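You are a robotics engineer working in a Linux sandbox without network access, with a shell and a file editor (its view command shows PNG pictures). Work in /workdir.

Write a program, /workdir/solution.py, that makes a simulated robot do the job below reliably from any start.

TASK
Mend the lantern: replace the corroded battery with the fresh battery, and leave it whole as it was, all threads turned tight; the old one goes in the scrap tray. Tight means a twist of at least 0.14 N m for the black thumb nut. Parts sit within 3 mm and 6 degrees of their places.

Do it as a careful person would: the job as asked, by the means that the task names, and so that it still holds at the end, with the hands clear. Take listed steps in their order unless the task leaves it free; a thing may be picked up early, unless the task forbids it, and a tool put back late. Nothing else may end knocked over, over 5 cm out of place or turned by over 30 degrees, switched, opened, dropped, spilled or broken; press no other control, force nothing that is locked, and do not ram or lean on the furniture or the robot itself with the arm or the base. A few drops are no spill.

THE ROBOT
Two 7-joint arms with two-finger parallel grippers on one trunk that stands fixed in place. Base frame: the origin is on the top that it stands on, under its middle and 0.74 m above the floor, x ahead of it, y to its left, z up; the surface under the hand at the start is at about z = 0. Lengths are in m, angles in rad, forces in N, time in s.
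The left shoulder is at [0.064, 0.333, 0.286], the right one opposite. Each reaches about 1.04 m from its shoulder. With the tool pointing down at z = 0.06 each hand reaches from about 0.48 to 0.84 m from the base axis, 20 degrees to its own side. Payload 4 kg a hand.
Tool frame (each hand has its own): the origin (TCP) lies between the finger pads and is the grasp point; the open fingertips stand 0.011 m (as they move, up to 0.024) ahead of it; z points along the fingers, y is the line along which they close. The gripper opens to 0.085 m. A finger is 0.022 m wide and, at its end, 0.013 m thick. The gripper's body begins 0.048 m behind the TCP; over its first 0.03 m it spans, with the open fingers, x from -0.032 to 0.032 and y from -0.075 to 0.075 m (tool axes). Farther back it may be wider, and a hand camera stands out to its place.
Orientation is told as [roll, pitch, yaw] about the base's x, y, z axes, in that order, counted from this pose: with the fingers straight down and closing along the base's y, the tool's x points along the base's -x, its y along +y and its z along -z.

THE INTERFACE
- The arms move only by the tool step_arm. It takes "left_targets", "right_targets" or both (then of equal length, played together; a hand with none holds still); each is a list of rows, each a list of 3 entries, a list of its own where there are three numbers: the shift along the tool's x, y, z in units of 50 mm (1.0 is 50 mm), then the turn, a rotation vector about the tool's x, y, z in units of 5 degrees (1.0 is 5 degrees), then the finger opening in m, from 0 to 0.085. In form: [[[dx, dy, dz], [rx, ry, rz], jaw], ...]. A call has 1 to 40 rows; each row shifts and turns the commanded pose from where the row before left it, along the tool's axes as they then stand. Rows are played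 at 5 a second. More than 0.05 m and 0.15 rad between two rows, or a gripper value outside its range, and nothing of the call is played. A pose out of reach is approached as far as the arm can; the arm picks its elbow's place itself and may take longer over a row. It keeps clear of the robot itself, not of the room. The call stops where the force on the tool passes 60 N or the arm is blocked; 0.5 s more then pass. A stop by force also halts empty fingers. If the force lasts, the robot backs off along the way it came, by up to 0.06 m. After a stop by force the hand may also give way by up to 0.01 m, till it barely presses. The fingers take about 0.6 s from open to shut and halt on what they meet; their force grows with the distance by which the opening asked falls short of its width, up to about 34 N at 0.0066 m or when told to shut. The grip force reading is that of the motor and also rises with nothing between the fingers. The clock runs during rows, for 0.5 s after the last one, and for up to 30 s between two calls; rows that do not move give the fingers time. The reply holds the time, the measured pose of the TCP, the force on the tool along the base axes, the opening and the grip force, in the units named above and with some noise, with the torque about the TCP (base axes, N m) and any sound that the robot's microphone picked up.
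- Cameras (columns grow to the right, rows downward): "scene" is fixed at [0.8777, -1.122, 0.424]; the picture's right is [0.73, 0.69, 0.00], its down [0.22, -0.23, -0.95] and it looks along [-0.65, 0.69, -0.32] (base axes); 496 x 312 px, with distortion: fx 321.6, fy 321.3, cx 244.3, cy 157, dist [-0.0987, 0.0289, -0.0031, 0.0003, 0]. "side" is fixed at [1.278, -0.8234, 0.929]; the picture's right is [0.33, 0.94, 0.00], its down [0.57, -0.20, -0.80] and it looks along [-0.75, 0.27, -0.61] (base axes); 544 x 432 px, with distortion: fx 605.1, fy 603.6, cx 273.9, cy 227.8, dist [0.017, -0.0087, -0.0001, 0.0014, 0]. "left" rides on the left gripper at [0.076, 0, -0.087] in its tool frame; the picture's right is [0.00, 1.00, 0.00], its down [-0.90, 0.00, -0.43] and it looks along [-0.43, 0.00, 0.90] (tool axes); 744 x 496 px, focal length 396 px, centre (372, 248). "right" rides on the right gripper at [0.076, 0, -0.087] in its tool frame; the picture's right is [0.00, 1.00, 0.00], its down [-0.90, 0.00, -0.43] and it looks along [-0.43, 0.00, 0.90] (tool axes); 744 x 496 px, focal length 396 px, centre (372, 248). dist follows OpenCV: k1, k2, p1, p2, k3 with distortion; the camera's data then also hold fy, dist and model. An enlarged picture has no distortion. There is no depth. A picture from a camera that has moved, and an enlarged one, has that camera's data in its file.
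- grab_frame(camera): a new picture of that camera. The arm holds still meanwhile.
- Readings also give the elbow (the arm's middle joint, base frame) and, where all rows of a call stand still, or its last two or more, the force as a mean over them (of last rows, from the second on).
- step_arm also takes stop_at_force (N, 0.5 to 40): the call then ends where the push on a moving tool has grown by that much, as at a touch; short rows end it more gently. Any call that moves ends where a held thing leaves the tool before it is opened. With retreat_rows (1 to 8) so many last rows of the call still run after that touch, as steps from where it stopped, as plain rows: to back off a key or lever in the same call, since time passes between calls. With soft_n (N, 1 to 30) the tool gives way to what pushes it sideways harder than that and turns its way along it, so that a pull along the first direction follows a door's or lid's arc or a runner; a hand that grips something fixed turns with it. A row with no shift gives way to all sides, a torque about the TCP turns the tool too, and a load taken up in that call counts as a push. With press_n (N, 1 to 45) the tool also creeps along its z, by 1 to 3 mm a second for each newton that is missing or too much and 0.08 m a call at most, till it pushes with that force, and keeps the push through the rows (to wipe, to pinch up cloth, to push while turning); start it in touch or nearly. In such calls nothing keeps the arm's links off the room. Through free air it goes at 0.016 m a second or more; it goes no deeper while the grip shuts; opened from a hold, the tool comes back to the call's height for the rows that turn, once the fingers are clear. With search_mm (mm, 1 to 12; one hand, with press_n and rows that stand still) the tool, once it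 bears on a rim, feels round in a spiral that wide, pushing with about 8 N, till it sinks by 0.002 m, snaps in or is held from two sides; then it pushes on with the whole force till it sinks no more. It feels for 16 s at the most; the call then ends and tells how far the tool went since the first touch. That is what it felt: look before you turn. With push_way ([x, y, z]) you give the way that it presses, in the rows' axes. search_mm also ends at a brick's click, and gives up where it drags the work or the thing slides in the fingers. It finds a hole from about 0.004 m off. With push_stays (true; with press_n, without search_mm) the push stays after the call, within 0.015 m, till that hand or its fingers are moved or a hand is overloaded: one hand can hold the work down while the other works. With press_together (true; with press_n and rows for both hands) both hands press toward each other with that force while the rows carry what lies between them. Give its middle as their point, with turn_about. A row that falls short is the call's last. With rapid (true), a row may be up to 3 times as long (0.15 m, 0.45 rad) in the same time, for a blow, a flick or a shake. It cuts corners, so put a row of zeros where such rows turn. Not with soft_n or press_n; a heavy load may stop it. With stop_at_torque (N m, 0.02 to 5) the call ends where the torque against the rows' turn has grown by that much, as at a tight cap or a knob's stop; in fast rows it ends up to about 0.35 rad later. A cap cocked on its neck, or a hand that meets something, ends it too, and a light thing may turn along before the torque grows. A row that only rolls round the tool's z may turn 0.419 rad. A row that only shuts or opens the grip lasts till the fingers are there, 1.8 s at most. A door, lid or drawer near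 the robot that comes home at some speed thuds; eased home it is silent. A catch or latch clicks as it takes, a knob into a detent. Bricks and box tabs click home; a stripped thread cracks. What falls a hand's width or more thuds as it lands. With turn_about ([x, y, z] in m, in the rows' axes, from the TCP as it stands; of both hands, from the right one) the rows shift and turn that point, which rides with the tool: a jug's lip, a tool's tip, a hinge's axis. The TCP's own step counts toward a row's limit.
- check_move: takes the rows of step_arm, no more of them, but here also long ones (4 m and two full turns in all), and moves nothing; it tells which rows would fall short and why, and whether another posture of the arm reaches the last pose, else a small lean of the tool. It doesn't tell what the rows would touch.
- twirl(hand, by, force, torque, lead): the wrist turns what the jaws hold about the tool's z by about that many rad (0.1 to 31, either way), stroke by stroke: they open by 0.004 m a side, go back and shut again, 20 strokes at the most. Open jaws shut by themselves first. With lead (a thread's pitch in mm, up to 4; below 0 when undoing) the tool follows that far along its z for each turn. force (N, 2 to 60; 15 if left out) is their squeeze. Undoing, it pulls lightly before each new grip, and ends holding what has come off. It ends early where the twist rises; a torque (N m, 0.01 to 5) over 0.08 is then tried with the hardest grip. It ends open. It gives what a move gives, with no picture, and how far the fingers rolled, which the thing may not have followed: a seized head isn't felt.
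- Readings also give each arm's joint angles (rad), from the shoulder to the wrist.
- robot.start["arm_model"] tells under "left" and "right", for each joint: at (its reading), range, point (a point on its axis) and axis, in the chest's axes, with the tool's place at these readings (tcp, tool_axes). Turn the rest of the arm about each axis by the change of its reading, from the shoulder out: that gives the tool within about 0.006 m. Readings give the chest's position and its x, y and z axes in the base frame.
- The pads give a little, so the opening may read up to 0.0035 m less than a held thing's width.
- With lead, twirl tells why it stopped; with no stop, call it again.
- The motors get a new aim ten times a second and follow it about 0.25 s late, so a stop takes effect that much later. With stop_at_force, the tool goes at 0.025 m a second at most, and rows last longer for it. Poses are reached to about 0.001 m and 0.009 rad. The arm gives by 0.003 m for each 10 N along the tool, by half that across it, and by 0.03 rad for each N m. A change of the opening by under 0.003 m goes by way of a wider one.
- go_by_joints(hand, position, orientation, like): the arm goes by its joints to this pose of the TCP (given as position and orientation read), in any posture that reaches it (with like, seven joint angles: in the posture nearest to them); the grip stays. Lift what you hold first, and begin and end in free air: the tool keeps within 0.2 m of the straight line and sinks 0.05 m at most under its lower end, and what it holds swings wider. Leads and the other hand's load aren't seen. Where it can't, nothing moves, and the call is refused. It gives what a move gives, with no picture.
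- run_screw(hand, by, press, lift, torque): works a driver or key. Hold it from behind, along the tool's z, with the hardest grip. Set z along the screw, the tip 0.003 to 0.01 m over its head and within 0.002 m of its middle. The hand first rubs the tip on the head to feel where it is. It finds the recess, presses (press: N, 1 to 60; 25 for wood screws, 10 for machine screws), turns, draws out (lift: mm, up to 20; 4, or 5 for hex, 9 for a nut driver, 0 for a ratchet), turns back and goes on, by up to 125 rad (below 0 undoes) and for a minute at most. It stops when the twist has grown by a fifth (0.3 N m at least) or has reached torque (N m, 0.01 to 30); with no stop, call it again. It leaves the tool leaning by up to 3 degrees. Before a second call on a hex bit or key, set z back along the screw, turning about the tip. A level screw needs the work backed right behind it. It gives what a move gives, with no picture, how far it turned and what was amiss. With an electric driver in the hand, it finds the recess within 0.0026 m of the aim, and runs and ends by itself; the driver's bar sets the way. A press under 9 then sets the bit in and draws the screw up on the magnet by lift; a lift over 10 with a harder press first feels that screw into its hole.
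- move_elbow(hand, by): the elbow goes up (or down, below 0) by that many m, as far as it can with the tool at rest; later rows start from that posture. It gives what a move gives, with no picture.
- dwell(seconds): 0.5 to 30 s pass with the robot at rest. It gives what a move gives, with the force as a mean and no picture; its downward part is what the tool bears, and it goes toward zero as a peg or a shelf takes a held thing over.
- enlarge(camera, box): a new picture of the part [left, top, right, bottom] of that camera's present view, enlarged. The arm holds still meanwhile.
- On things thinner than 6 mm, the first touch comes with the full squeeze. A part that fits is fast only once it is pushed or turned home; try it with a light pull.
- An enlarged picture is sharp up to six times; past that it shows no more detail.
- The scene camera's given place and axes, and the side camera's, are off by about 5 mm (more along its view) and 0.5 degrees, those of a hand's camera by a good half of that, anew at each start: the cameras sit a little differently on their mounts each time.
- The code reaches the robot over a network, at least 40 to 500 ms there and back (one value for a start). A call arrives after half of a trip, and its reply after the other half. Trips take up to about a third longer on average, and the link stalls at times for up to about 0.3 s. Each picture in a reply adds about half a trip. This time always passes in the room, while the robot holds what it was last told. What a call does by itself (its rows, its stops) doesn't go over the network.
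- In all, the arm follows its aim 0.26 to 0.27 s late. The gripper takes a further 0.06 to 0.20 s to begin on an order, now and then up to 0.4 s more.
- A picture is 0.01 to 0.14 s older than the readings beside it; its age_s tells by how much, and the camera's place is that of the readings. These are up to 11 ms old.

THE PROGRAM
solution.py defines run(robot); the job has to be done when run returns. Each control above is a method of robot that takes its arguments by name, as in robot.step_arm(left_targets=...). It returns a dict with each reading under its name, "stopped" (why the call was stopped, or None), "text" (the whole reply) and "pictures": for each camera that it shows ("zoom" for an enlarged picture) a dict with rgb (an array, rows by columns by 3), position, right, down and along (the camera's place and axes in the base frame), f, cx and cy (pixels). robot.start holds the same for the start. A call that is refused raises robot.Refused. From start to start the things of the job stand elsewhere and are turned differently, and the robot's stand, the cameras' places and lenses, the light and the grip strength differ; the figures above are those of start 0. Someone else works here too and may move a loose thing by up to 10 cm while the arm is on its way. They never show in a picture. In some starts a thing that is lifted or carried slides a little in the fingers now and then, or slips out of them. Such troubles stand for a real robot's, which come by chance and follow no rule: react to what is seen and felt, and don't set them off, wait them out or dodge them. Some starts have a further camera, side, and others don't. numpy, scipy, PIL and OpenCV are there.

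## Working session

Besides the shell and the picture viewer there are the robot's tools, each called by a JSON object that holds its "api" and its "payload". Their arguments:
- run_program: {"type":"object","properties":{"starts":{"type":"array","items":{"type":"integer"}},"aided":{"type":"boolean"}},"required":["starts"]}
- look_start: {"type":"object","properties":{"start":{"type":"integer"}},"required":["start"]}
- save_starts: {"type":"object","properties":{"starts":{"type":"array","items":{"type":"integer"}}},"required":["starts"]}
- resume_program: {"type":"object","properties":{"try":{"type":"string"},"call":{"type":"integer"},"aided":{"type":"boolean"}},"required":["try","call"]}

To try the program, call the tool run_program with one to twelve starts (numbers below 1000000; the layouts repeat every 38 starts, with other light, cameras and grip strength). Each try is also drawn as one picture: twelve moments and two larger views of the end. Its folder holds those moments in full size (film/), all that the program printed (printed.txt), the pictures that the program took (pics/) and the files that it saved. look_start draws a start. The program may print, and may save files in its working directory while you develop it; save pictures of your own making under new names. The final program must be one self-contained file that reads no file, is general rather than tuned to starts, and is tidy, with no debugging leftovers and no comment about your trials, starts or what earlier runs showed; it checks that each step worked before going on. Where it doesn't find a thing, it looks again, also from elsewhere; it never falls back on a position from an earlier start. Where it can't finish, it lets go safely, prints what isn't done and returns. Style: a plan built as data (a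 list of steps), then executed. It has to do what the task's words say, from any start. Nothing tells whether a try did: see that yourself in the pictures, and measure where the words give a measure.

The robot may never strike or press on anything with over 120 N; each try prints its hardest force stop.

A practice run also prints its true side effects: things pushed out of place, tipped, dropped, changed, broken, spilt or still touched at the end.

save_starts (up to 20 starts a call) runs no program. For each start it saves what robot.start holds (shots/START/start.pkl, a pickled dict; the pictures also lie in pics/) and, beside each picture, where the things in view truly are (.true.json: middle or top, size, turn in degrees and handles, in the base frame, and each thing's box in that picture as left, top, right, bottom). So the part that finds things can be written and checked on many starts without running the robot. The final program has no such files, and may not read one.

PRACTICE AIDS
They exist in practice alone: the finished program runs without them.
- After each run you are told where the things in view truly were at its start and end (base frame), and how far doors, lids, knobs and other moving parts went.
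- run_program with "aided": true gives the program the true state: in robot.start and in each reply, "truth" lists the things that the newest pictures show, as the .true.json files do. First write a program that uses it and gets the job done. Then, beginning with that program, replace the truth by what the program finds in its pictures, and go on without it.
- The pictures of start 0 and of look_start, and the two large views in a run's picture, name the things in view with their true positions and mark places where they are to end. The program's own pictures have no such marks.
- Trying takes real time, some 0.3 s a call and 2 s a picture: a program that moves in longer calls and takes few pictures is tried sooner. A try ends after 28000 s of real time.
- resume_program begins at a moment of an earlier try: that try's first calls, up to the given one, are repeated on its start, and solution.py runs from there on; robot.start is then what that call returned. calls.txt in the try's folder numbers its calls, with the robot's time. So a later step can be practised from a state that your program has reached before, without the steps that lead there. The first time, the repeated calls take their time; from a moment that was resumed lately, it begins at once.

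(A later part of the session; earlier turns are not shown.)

View /workdir/pics/t.png

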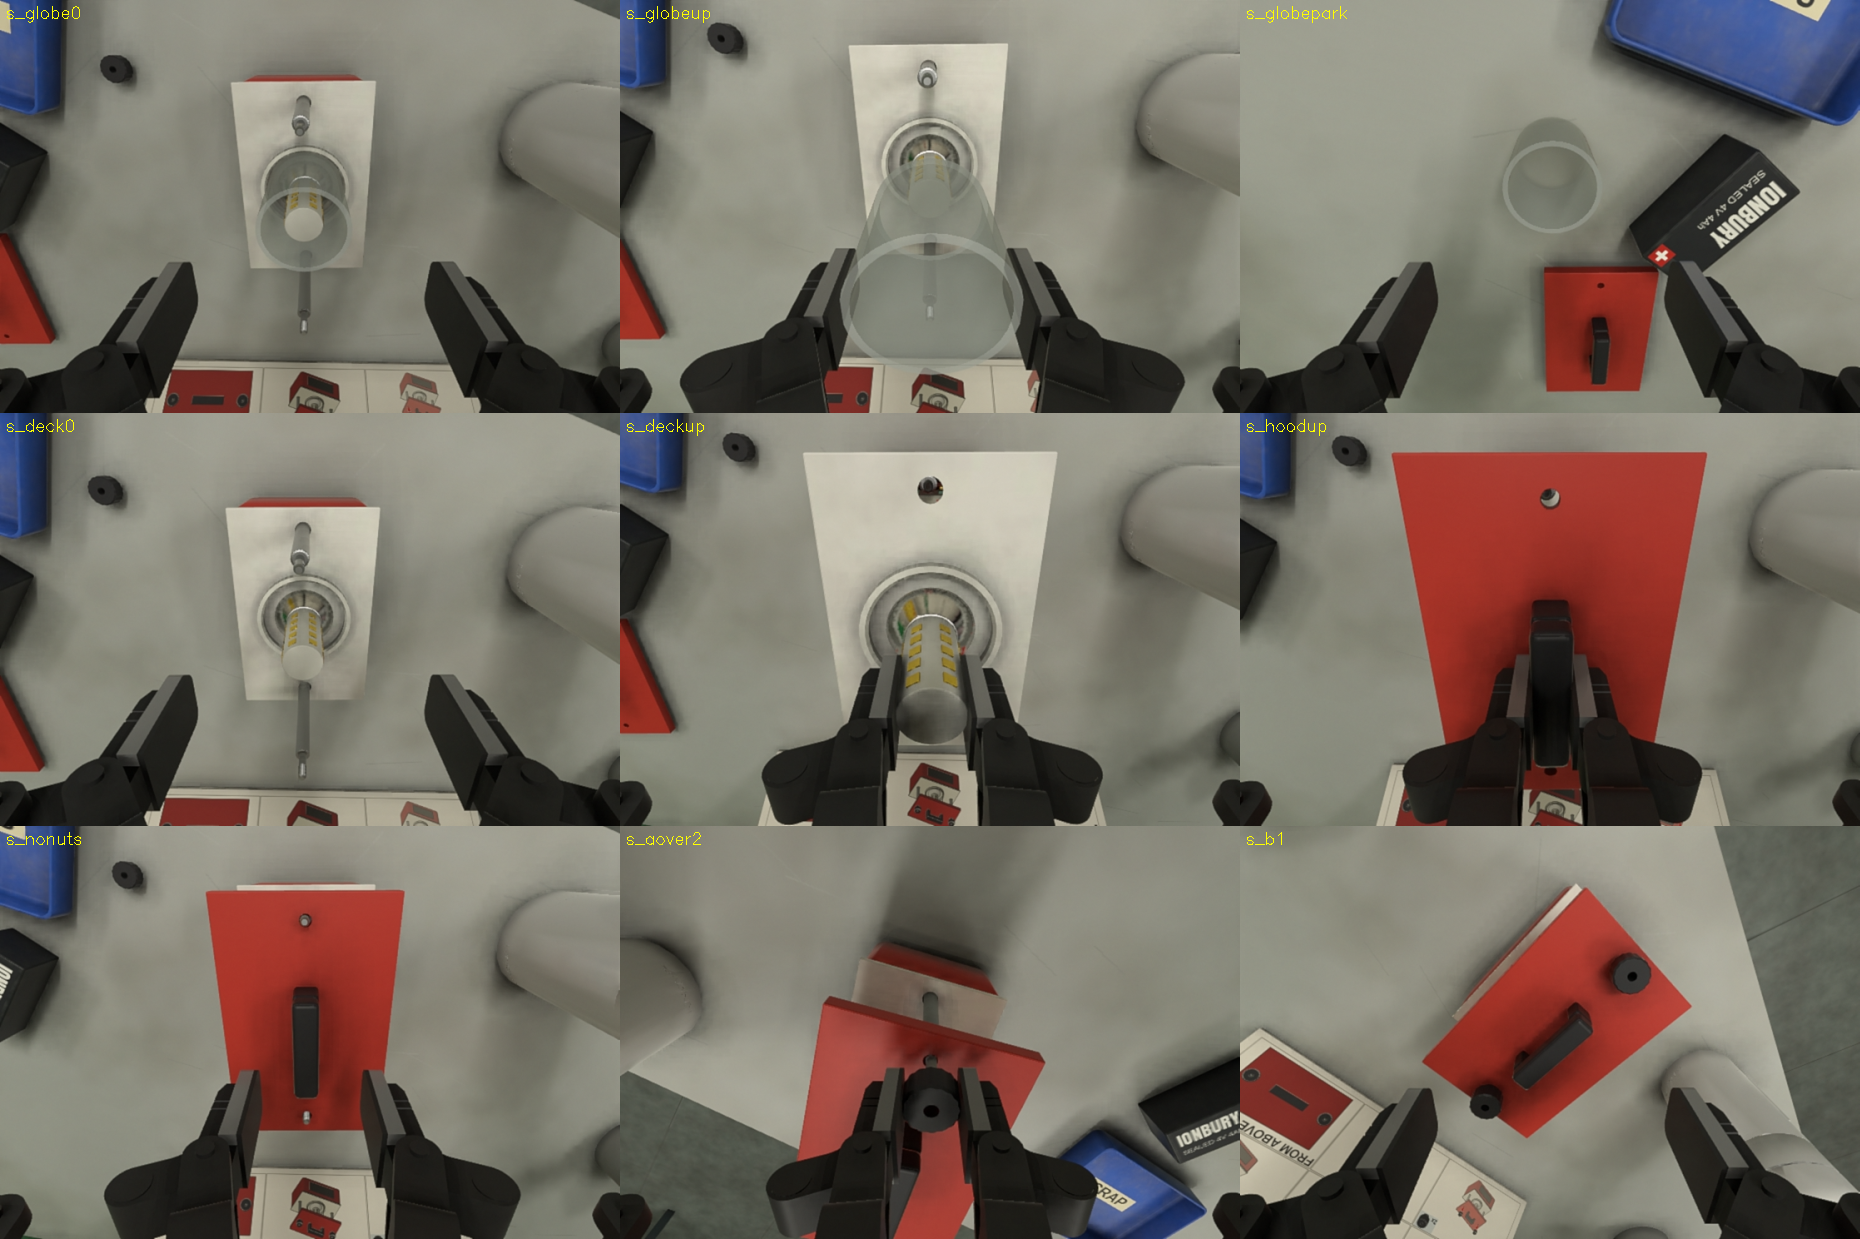

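```bash
cd /workdir; ls; ls src dev runs shots/0 shots/0/pics; cat src/a_geometry.py
```

```text
dev
lay.py
mont.py
ov.py
ov.txt
pics
runs
shots
solution.py
src
start0
tile.py
dev:
a1.py
a2.py
a3.py
c1.py
geo.py
h1.py
o1.py
o2.py
tri.py
x1.py
x10.py
x11.py
x2.py
x3.py
x4.py
x5.py
x6.py
x7.py
x8.py
x9.py
xlib.py

runs:
003_start17
004_start17
005_start0
006_start0
007_start0
007_start38
008_start0
009_start0
010_start0
011_start0
012_start0
013_start0
014_start0
015_start0
016_start0
017_start0
018_start0
019_start0
020_start0

shots/0:
pics
start.pkl

shots/0/pics:
000_left.json
000_left.png
000_left.true.json
000_right.json
000_right.png
000_right.true.json
000_scene.json
000_scene.png
000_scene.true.json
000_side.json
000_side.png
000_side.true.json

src:
a_geometry.py
"""Mend the lantern: swap its corroded battery for the fresh one and close it up tight again."""
import itertools
from functools import lru_cache

import cv2
import numpy as np
from scipy.spatial.transform import Rotation

PI = np.pi
UP = np.array([0.0, 0.0, 1.0])


# ---------------------------------------------------------------- frames and solids

def frame(xyz=(0, 0, 0), yaw=0.0, pitch=0.0, roll=0.0):
    pose = np.eye(4)
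    pose[:3, :3] = Rotation.from_euler("xyz", [roll, pitch, yaw]).as_matrix()
    pose[:3, 3] = xyz
    return pose


def twist(six):
    """The frame for a shift and a rotation vector."""
    pose = np.eye(4)
    pose[:3, :3] = cv2.Rodrigues(np.array(six[3:], float))[0]
    pose[:3, 3] = six[:3]
    return pose


def untwist(pose):
    return np.r_[pose[:3, 3], Rotation.from_matrix(pose[:3, :3]).as_rotvec()]


def inverse(pose):
    back = np.eye(4)
    back[:3, :3] = pose[:3, :3].T
    back[:3, 3] = -pose[:3, 3] @ pose[:3, :3]
    return back


def carry(pose, points):
    return np.asarray(points, float) @ pose[:3, :3].T + pose[:3, 3]


def shifted(pose, by):
    moved = pose.copy()
    moved[:3, 3] += by
    return moved


def at_height(pose, z):
    return shifted(pose, UP * (z - pose[2, 3]))


def heading(pose):
    return np.arctan2(pose[1, 0], pose[0, 0])


def wrap(angle):
    return (angle + PI) % (2 * PI) - PI


def apart(one, other):
    """Distance and angle between two frames."""
    gap = untwist(inverse(one) @ other)
    return np.linalg.norm(gap[:3]), np.linalg.norm(gap[3:])


def ramp(value, low, high):
    return np.clip((value - low) / (high - low), 0, 1)


class Block:
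    """A box whose upright edges may be rounded, up to a cylinder.

    Its outline is looked for in pictures if it has a colour. A solid block stops hands, an opaque one hides things.
    """

    def __init__(self, pose, size, corner=0.0, colour=None, solid=True, opaque=None):
        self.pose, self.half, self.corner = pose, np.array(size, float) / 2, corner
        self.colour, self.solid = colour, solid
        self.opaque = solid if opaque is None else opaque
        self.radius = np.linalg.norm(self.half)

    def placed(self, pose):
        return Block(pose @ self.pose, 2 * self.half, self.corner, self.colour, self.solid, self.opaque)

    def local(self, points):
        return (points - self.pose[:3, 3]) @ self.pose[:3, :3]

    def vertices(self):
        steps = np.linspace(0, PI / 2, 7) if self.corner else [0.0]
        ring = [(sx * (self.half[0] - self.corner * (1 - np.cos(a))), sy * (self.half[1] - self.corner * (1 - np.sin(a))))
                for sx in (-1, 1) for sy in (-1, 1) for a in steps]
        return carry(self.pose, [(x, y, z) for x, y in ring for z in (-self.half[2], self.half[2])])

    def distance(self, points):
        out = np.abs(self.local(points)) - self.half
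        x, y = out[..., 0] + self.corner, out[..., 1] + self.corner
        side = np.hypot(np.maximum(x, 0), np.maximum(y, 0)) + np.minimum(np.maximum(x, y), 0) - self.corner
        z = out[..., 2]
        return np.hypot(np.maximum(side, 0), np.maximum(z, 0)) + np.minimum(np.maximum(side, z), 0)

    def entry(self, eye, points, grow=0.0):
        """How far along each way from the eye to a point this block is entered: 0 to 1, or infinity."""
        start = self.local(eye)
        way = self.local(points) - start
        way = np.where(np.abs(way) < 1e-9, 1e-9, way)
        half = np.maximum(self.half + grow, 1e-5)
        one, other = (-half - start) / way, (half - start) / way
        first, last = np.minimum(one, other).max(-1), np.maximum(one, other).min(-1)
        if self.corner >= self.half[:2].max():
            a = (way[..., :2] ** 2).sum(-1)
            b = (way[..., :2] * start[..., :2]).sum(-1)
            square = b * b - a * ((start[..., :2] ** 2).sum(-1) - half[0] ** 2)
            root = np.sqrt(np.maximum(square, 0))
            first = np.maximum(first, (-b - root) / a)
            last = np.where(square > 0, np.minimum(last, (root - b) / a), -1.0)
        return np.where((first < last) & (last > 0) & (first < 1), np.maximum(first, 0), np.inf)


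def box(length, width, low, high, x=0.0, y=0.0, **kind):
    return Block(frame((x, y, (low + high) / 2)), (length, width, high - low), **kind)


def disc(diameter, low, high, x=0.0, y=0.0, **kind):
    return box(diameter, diameter, low, high, x, y, corner=diameter / 2, **kind)


def rod(start, end, radius):
    start, end = np.asarray(start, float), np.asarray(end, float)
    way = end - start
    pose = frame((start + end) / 2, np.arctan2(way[1], way[0]), np.arctan2(np.hypot(*way[:2]), way[2]))
    return Block(pose, (2 * radius, 2 * radius, np.linalg.norm(way)), corner=radius)


def open_box(length, width, height, wall, floor, corner, colour):
    """A box that is open at the top: its outline, floor and four walls."""
    return ([box(length, width, 0, height, corner=corner, colour=colour, solid=False),
             box(length - corner, width - corner, 0, floor)]
            + [box(wall, width - corner, 0, height, x=side * (length - wall) / 2) for side in (-1, 1)]
            + [box(length - corner, wall, 0, height, y=side * (width - wall) / 2) for side in (-1, 1)])


def hidden(blocks, eye, points, grow=0.0):
    covered = np.zeros(len(points), bool)
    for block in blocks:
        if block.opaque:
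            covered |= block.entry(eye, points, grow) < 1
    return covered


def clearance(blocks, balls):
    """The narrowest gap between solid blocks and balls (x, y, z, radius); wide gaps count as 0.1 m."""
    balls = balls.reshape(-1, 4)
    gap = 0.1
    for block in blocks:
        if block.solid:
            reach = np.abs(block.pose[:3, :3]) @ block.half + gap
            near = balls[(np.abs(balls[:, :3] - block.pose[:3, 3]) < reach + balls[:, 3:]).all(1)]
            if len(near):
                gap = min(gap, (block.distance(near[:, :3]) - near[:, 3]).min())
    return gap
```

```bash
cd /workdir; cat dev/xlib.py; cat dev/geo.py; cat ov.txt | head -60; cat shots/0/pics/000_scene.true.json
```

```text
import numpy as np, cv2, time, pickle, json
from scipy.spatial.transform import Rotation as Rot
R0=np.diag([-1.,1,-1])
def Rz(a): return Rot.from_euler('z',a).as_matrix()
def down(yaw): return Rz(yaw)@R0
def rotm(v): return Rot.from_rotvec(v).as_matrix()
class Kin:
    def __init__(s,m,chest):
        s.q0=np.array(m['at']); s.pt=np.array(m['point'])+chest; s.ax=np.array(m['axis']); s.ax/=np.linalg.norm(s.ax,axis=1)[:,None]
        s.tcp=np.array(m['tcp'])+chest; s.R=np.array(m['tool_axes']).T; s.lim=np.array(m['range'])
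    def fk(s,q):
        R=np.eye(3);t=np.zeros(3);P=[];A=[]
        for i in range(7):
            P.append(R@s.pt[i]+t);A.append(R@s.ax[i])
            Ri=rotm(s.ax[i]*(q[i]-s.q0[i])); t=t+R@(s.pt[i]-Ri@s.pt[i]); R=R@Ri
        return R@s.tcp+t,R@s.R,np.array(P),np.array(A)
    def ik(s,p,R,q):
        q=np.array(q,float)
        for it in range(60):
            pp,RR,P,A=s.fk(q)
            e=np.r_[p-pp,Rot.from_matrix(R@RR.T).as_rotvec()]
            if np.abs(e).max()<1e-5: break
            J=np.vstack([np.cross(A,pp-P).T,A.T]); J[:,2]=0
            d=J.T@np.linalg.solve(J@J.T+1e-6*np.eye(6),e); q+=d*min(1,0.4/np.abs(d).max())
        return q
class Rec:
    def __init__(s,r): s._r=r; s.start=r.start; s.Refused=r.Refused
    def __getattr__(s,n):
        def f(**k):
            t0=time.time(); r=getattr(s._r,n)(**k)
            open('log.jsonl','a').write(json.dumps(dict(call=n,args=k,real=time.time()-t0,reply={a:b for a,b in r.items() if a!='pictures'}),default=lambda o:np.asarray(o).tolist())+'\n')
            return r
        return f
def still(jaw,n=1): return [[[0,0,0],[0,0,0],jaw]]*n
def up(d,jaw): return [[[0,0,-d/0.05],[0,0,0],jaw]]
def roll(a,dz,jaw):
    n=int(np.ceil(abs(a)/0.41))
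    return [[[0,0,-dz/n/0.05],[0,0,-np.degrees(a/n)/5],jaw]]*n
class X:
    def __init__(s,robot,model=None):
        s.r=Rec(robot); s.last=dict(robot.start)
        if 'right_position' not in s.last: s.last.update(robot.dwell(seconds=0.5))
        s.jaw={h:min(s.last[h+'_grip_width'],0.085) for h in('left','right')}
        s.cmd={h:s.pose(h) for h in s.jaw}
        m=robot.start.get('arm_model') or pickle.load(open('/workdir/shots/0/start.pkl','rb'))['arm_model']
        s.kin={h:Kin(m[h],np.array(s.last['chest position'])) for h in s.jaw}
    def upd(s,r):
        s.last.update({k:v for k,v in r.items()}); return r
    def pose(s,h):
        return np.array(s.last[h+'_position']),Rot.from_euler('xyz',s.last[h+'_orientation']).as_matrix()@R0
    def q(s,h): return np.array(s.last[h+'_joint angles'])
    def sync(s,h): s.cmd[h]=s.pose(h)
    def rows(s,p,R,p1,R1,jaw,step=0.04,ang=0.14,rv=None):
        if rv is None: rv=Rot.from_matrix(R.T@R1).as_rotvec()
        n=max(1,int(np.ceil(np.linalg.norm(p1-p)/step)),int(np.ceil(np.linalg.norm(rv)/ang)))
        out=[];d=(p1-p)/n;dR=Rot.from_rotvec(rv/n).as_matrix()
        for i in range(n):
            out.append([(R.T@d/0.05).tolist(),(np.degrees(rv/n)/5).tolist(),float(jaw)]);R=R@dR
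        return out
    def play(s,h,rows,tag='',**k):
        for i in range(0,len(rows),40):
            r=s.upd(s.r.step_arm(**{h+'_targets':rows[i:i+40]},**k))
            if r['stopped']: break
        p,R=s.cmd[h]; p=p.copy()
        for d,w,j in rows:
            p+=R@np.array(d)*0.05; R=R@Rot.from_rotvec(np.radians(np.array(w)*5.)).as_matrix()
        s.cmd[h]=(p,R); s.jaw[h]=rows[-1][2]
        if r['stopped'] or 'press_n' in k or 'soft_n' in k or 'out of reach' in r['text']: s.sync(h)
        s.show(h,r,'e',np.round((np.array(r[h+'_position'])-p)*1000,1),tag); return r
    def move(s,h,p1=None,yaw=None,R1=None,jaw=None,step=0.04,rv=None,hold=0,dz=None,z=None,tag='',**k):
        p,R=s.cmd[h]
        if jaw is not None: s.jaw[h]=jaw
        if p1 is None: p1=p.copy()
        p1=np.array(p1,float)
        if dz is not None: p1[2]+=dz
        if z is not None: p1[2]=z
        if R1 is None: R1=R if yaw is None else down(yaw)
        return s.play(h,s.rows(p,R,p1,R1,s.jaw[h],step,rv=rv)+still(s.jaw[h],hold),tag,**k)
    def fine(s,h,p1,R1,tol=0.0005,n=4):
        p1=np.array(p1,float)
        for i in range(n):
            p,R=s.pose(h); e=p1-p; w=Rot.from_matrix(R1@R.T).as_rotvec()
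            if np.linalg.norm(e)<tol and np.linalg.norm(w)<0.006: break
            s.move(h,s.cmd[h][0]+e,R1=rotm(w)@s.cmd[h][1],hold=1,tag='fine from %s'%np.round(e*1000,1))
    def jgo(s,h,p,yaw):
        p=np.array(p,float); sg=1 if h=='right' else -1
        d=p[:2]-[0.06,-0.33*sg]; az=np.arctan2(d[1],d[0])
        q7=(yaw-az)%(2*np.pi)-np.pi
        q=s.kin[h].ik(p,down(yaw),[sg*az,0.2,0,1.7,0,1.24,sg*q7])
        r=s.upd(s.r.go_by_joints(hand=h,position=p.tolist(),orientation=[0,0,float((yaw+np.pi)%(2*np.pi)-np.pi)],like=q.tolist()))
        s.cmd[h]=(p,down(yaw)); s.show(h,r,'e',np.round((np.array(r[h+'_position'])-p)*1000,1),'jgo',np.round(q,2)); return r
    def extra(s,r):
        return [l for l in r['text'].split('\n') if not l.startswith(('time','left_','right_','chest','right joints allow','left joints allow'))]
    def show(s,h,r,*a):
        f=lambda v,n:' '.join('%.*f'%(n,x) for x in v)
        print('t%.0f'%r['time'],'p',f(r[h+'_position'],4),'o',f(r[h+'_orientation'],3),'F',f(r[h+'_contact_force'],1),'T',f(r[h+'_wrist_torque'],2),'w',r[h+'_grip_width'],r[h+'_finger_force'],'q',f(r[h+'_joint angles'],1),*a,*s.extra(r))
    def grip(s,h,jaw): return s.play(h,still(jaw,2),'grip')
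    def snap(s,h,tag='',box=None):
        if box is None: r=s.r.grab_frame(camera=h); p=r['pictures'][h]
        else: r=s.r.enlarge(camera=h,box=box); p=r['pictures']['zoom']
        if 'truth' in r: s.last['truth']=r['truth']
        pickle.dump(dict(tag=tag,cam=h,pic=p,state={k:v for k,v in s.last.items() if k not in('pictures','text')}),open('snap_%s.pkl'%tag,'wb'))
        cv2.imwrite('s_%s.png'%tag,p['rgb'][...,::-1])
        return r
    def vpos(s,target,dist,yaw):
        R=down(yaw); cam=np.array(target)-dist*R@np.array([-0.431,0,0.9025])
        return cam-R@np.array([0.076,0,-0.087])
    def view(s,h,target,dist,yaw): return s.move(h,s.vpos(target,dist,yaw),yaw,hold=1)
    def truth(s,*names):
        for t in s.last.get('truth',[]):
            if not names or any(n in t['name'] for n in names): print('   TRUE',t['name'],t.get('centre',t.get('top')),t['size'],t['yaw'],t.get('tilt'),t.get('foot_top_z'),{k:v for k,v in t.items() if k not in('name','centre','top','size','yaw','tilt','foot_top_z')} or '')
    def thing(s,name): return [t for t in s.last['truth'] if name in t['name']]
    def put(s,h,p,z,jaw,yaw=None,lift=0.05):
        s.move(h,[p[0],p[1],s.cmd[h][0][2]],yaw)
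        s.move(h,z=z+0.008)
        s.move(h,z=z-0.008,stop_at_force=3,step=0.002)
        s.grip(h,jaw); s.move(h,dz=lift)
import numpy as np, cv2, pickle, json, glob
def project(pic,P):
    d=np.asarray(P,float)-pic['position']
    z=d@pic['along']; zz=np.maximum(z,1e-3)
    x=d@pic['right']/zz; y=d@pic['down']/zz
    ok=z>0.02
    if 'dist' in pic:
        k1,k2,p1,p2,k3=pic['dist']; r2=x*x+y*y; ok&=r2<1.6
        k=1+r2*(k1+r2*(k2+r2*k3))
        x,y=x*k+2*p1*x*y+p2*(r2+2*x*x),y*k+p1*(r2+2*y*y)+2*p2*x*y
    u=pic['f']*x+pic['cx']; v=pic.get('fy',pic['f'])*y+pic['cy']
    return np.stack([np.where(ok,u,-1e4),np.where(ok,v,-1e4)],-1)
def load(s): return pickle.load(open(f'/workdir/shots/{s}/start.pkl','rb'))
def truth(s):
    T={}
    for f in sorted(glob.glob(f'/workdir/shots/{s}/pics/*.true.json')):
        for t in json.load(open(f))['things']: T[t['name']]=t
    return T
def ortho(pic,z=0,ext=1.3,res=0.005):
    g=np.arange(ext,-ext,-res); X,Y=np.meshgrid(g,g,indexing='ij')
    uv=project(pic,np.stack([X,Y,np.full_like(X,z)],-1)).astype(np.float32)
    return cv2.remap(pic['rgb'],uv[...,0],uv[...,1],cv2.INTER_LINEAR)
== 0 ['scene', 'right', 'left', 'side'] L [0.3717, -0.0584, 0.3503] [-0.002, 0.0, 0.0] R [0.4164, -0.5969, 0.3583] [0.0, 0.0, 0.0] [0.0, 0.0002, 0.2858] [1.0, -0.0002, 0.0]
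    black thumb nut (0.248, -0.468, 0.161) [0.022, 0.022, 0.018] -118.0 [0.152, 0.17]
    black thumb nut (0.308, -0.356, 0.161) [0.022, 0.022, 0.018] -118.0 [0.152, 0.17]
    clear lantern globe (0.278, -0.412, 0.107) [0.058, 0.058, 0.07] -118.0 [0.072, 0.142]
    fresh battery (0.553, -0.535, 0.024) [0.105, 0.047, 0.047] 24.0 [0.0, 0.047]
    leaflet (0.443, -0.074, 0.133) [0.42, 0.193, 0.265] -29.0 [0.0, 0.265]
    red lantern body (0.278, -0.412, 0.08) [0.156, 0.1, 0.159] -118.0 [0.0, 0.159]
    red lantern hood (0.278, -0.412, 0.159) [0.156, 0.1, 0.044] -118.0 [0.137, 0.181]
    scrap (0.467, -0.662, 0.004) [0.164, 0.124] -46.0 None
    scrap tray (0.467, -0.662, 0.016) [0.17, 0.13, 0.032] -46.0 [0.0, 0.032]
    white lamp deck (0.278, -0.412, 0.101) [0.156, 0.1, 0.066] -118.0 [0.068, 0.134]
== 1 ['scene', 'right', 'left', 'side'] L [0.3691, -0.0738, 0.3246] [0.0, 0.0, 0.0] R [0.3913, -0.4355, 0.3277] [0.0, -0.002, 0.0] [-0.0002, 0.0001, 0.2859] [1.0, -0.0002, 0.0]
    black thumb nut (0.209, -0.384, 0.161) [0.022, 0.022, 0.018] -59.0 [0.152, 0.17]
    black thumb nut (0.275, -0.493, 0.161) [0.022, 0.022, 0.018] -59.0 [0.152, 0.17]
    clear lantern globe (0.242, -0.438, 0.107) [0.058, 0.058, 0.07] -59.0 [0.072, 0.142]
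    fresh battery (0.417, -0.39, 0.024) [0.105, 0.047, 0.047] 75.0 [0.0, 0.047]
    leaflet (0.459, -0.054, 0.133) [0.42, 0.193, 0.265] -56.0 [0.0, 0.265]
    red lantern body (0.242, -0.438, 0.08) [0.156, 0.1, 0.159] -59.0 [0.0, 0.159]
    red lantern hood (0.242, -0.438, 0.159) [0.156, 0.1, 0.044] -59.0 [0.137, 0.181]
    scrap (0.55, -0.607, 0.004) [0.164, 0.124] -37.0 None
    scrap tray (0.55, -0.607, 0.016) [0.17, 0.13, 0.032] -37.0 [0.0, 0.032]
    white lamp deck (0.242, -0.438, 0.101) [0.156, 0.1, 0.066] -59.0 [0.068, 0.134]
== 2 ['scene', 'right', 'left', 'side'] L [0.5432, -0.0163, 0.3338] [0.0, 0.0, 0.0] R [0.3792, -0.4993, 0.3723] [0.0, 0.0, 0.0] [0.0, -0.0, 0.2861] [1.0, -0.0002, 0.0]
    black thumb nut (0.351, -0.234, 0.161) [0.022, 0.022, 0.018] -84.0 [0.152, 0.17]
    black thumb nut (0.365, -0.361, 0.161) [0.022, 0.022, 0.018] -84.0 [0.152, 0.17]
    clear lantern globe (0.358, -0.297, 0.107) [0.058, 0.058, 0.07] -84.0 [0.072, 0.142]
    fresh battery (0.195, -0.412, 0.024) [0.105, 0.047, 0.047] -47.0 [0.0, 0.047]
    leaflet (0.511, -0.096, 0.133) [0.42, 0.193, 0.265] -51.0 [0.0, 0.265]
    red lantern body (0.358, -0.297, 0.08) [0.156, 0.1, 0.159] -84.0 [0.0, 0.159]
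    red lantern hood (0.358, -0.297, 0.159) [0.156, 0.1, 0.044] -84.0 [0.137, 0.181]
    scrap (0.504, -0.579, 0.004) [0.164, 0.124] -72.0 None
    scrap tray (0.504, -0.579, 0.016) [0.17, 0.13, 0.032] -72.0 [0.0, 0.032]
    white lamp deck (0.358, -0.297, 0.101) [0.156, 0.1, 0.066] -84.0 [0.068, 0.134]
== 3 ['scene', 'right', 'left', 'side'] L [0.3175, 0.4411, 0.425] [0.0, 0.0, 0.0] R [0.3763, 0.0043, 0.3349] [0.0, 0.0, 0.0] [-0.0001, 0.0002, 0.2857] [1.0, 0.0004, 0.0]
    black thumb nut (0.331, 0.315, 0.161) [0.022, 0.022, 0.018] -137.0 [0.152, 0.17]
    black thumb nut (0.424, 0.403, 0.161) [0.022, 0.022, 0.018] -137.0 [0.152, 0.17]
    clear lantern globe (0.377, 0.359, 0.107) [0.058, 0.058, 0.07] -137.0 [0.072, 0.142]
    fresh battery (0.094, 0.076, 0.024) [0.105, 0.047, 0.047] -149.0 [0.0, 0.047]
    leaflet (0.513, 0.181, 0.133) [0.42, 0.193, 0.265] -152.0 [0.0, 0.265]
    red lantern body (0.377, 0.359, 0.08) [0.156, 0.1, 0.159] -137.0 [0.0, 0.159]
    red lantern hood (0.377, 0.359, 0.159) [0.156, 0.1, 0.044] -137.0 [0.137, 0.181]
    scrap (0.26, 0.466, 0.004) [0.164, 0.124] -119.0 None
    scrap tray (0.26, 0.466, 0.016) [0.17, 0.13, 0.032] -119.0 [0.0, 0.032]
    white lamp deck (0.377, 0.359, 0.101) [0.156, 0.1, 0.066] -137.0 [0.068, 0.134]
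== 4 ['scene', 'right', 'left', 'side'] L [0.5434, -0.0021, 0.351] [0.0, 0.0, 0.0] R [0.3534, -0.4956, 0.3988] [0.0, -0.002, 0.0] [0.0002, 0.0, 0.2857] [1.0, -0.0002, 0.0]
    black thumb nut (0.247, -0.308, 0.161) [0.022, 0.022, 0.018] -76.0 [0.152, 0.17]
    black thumb nut (0.279, -0.432, 0.161) [0.022, 0.022, 0.018] -76.0 [0.152, 0.17]
    clear lantern globe (0.263, -0.37, 0.107) [0.058, 0.058, 0.07] -76.0 [0.072, 0.142]
    fresh battery (0.56, -0.455, 0.024) [0.105, 0.047, 0.047] -49.0 [0.0, 0.047]
    leaflet (0.529, -0.125, 0.133) [0.42, 0.193, 0.265] -40.0 [0.0, 0.265]
    red lantern body (0.263, -0.37, 0.08) [0.156, 0.1, 0.159] -76.0 [0.0, 0.159]
    red lantern hood (0.263, -0.37, 0.159) [0.156, 0.1, 0.044] -76.0 [0.137, 0.181]
    scrap (0.423, -0.538, 0.004) [0.164, 0.124] -69.0 None
    scrap tray (0.423, -0.538, 0.016) [0.17, 0.13, 0.032] -69.0 [0.0, 0.032]
    white lamp deck (0.263, -0.37, 0.101) [0.156, 0.1, 0.066] -76.0 [0.068, 0.134]
== 5 ['scene', 'right', 'left', 'side'] L [0.5407, -0.0566, 0.303] [0.0, 0.0, 0.0] R [0.4432, -0.4664, 0.3891] [0.0, -0.002, 0.0] [-0.0, 0.0002, 0.2856] [1.0, 0.0, 0.0]
    black thumb nut (0.235, -0.478, 0.161) [0.022, 0.022, 0.018] -115.0 [0.152, 0.17]
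    black thumb nut (0.288, -0.362, 0.161) [0.022, 0.022, 0.018] -115.0 [0.152, 0.17]
    clear lantern globe (0.261, -0.42, 0.107) [0.058, 0.058, 0.07] -115.0 [0.072, 0.142]
    fresh battery (0.48, -0.411, 0.024) [0.105, 0.047, 0.047] 67.0 [0.0, 0.047]
{"time_s": 0.0, "things": [{"name": "red lantern body", "centre": [0.278, -0.412, 0.08], "size": [0.156, 0.1, 0.159], "yaw": -118.0, "tilt": 0, "foot_top_z": [0.0, 0.159], "box": [236, 153, 293, 203]}, {"name": "fresh battery", "centre": [0.553, -0.535, 0.024], "size": [0.105, 0.047, 0.047], "yaw": 24.0, "tilt": 0, "foot_top_z": [0.0, 0.047], "box": [296, 217, 345, 251]}, {"name": "white lamp deck", "centre": [0.278, -0.412, 0.101], "size": [0.156, 0.1, 0.066], "yaw": -118.0, "tilt": 0, "foot_top_z": [0.068, 0.134], "box": [235, 154, 294, 182]}, {"name": "clear lantern globe", "centre": [0.278, -0.412, 0.107], "size": [0.058, 0.058, 0.07], "yaw": -118.0, "tilt": 0, "foot_top_z": [0.072, 0.142], "box": [255, 154, 274, 174]}, {"name": "red lantern hood", "centre": [0.278, -0.412, 0.159], "size": [0.156, 0.1, 0.044], "yaw": -118.0, "tilt": 0, "foot_top_z": [0.137, 0.181], "box": [235, 136, 295, 157]}, {"name": "black thumb nut", "centre": [0.308, -0.356, 0.161], "size": [0.022, 0.022, 0.018], "yaw": -118.0, "tilt": 0, "foot_top_z": [0.152, 0.17], "box": [280, 138, 288, 146]}, {"name": "black thumb nut", "centre": [0.248, -0.468, 0.161], "size": [0.022, 0.022, 0.018], "yaw": -118.0, "tilt": 0, "foot_top_z": [0.152, 0.17], "box": [240, 141, 248, 149]}, {"name": "scrap", "top": [0.467, -0.662, 0.004], "size": [0.164, 0.124], "yaw": -46.0}, {"name": "leaflet", "centre": [0.443, -0.074, 0.133], "size": [0.42, 0.193, 0.265], "yaw": -29.0, "tilt": 0, "foot_top_z": [0.0, 0.265], "box": [308, 94, 433, 207]}, {"name": "scrap tray", "centre":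 [0.467, -0.662, 0.016], "size": [0.17, 0.13, 0.032], "yaw": -46.0, "tilt": 0, "foot_top_z": [0.0, 0.032], "box": [224, 220, 291, 275]}]}
```

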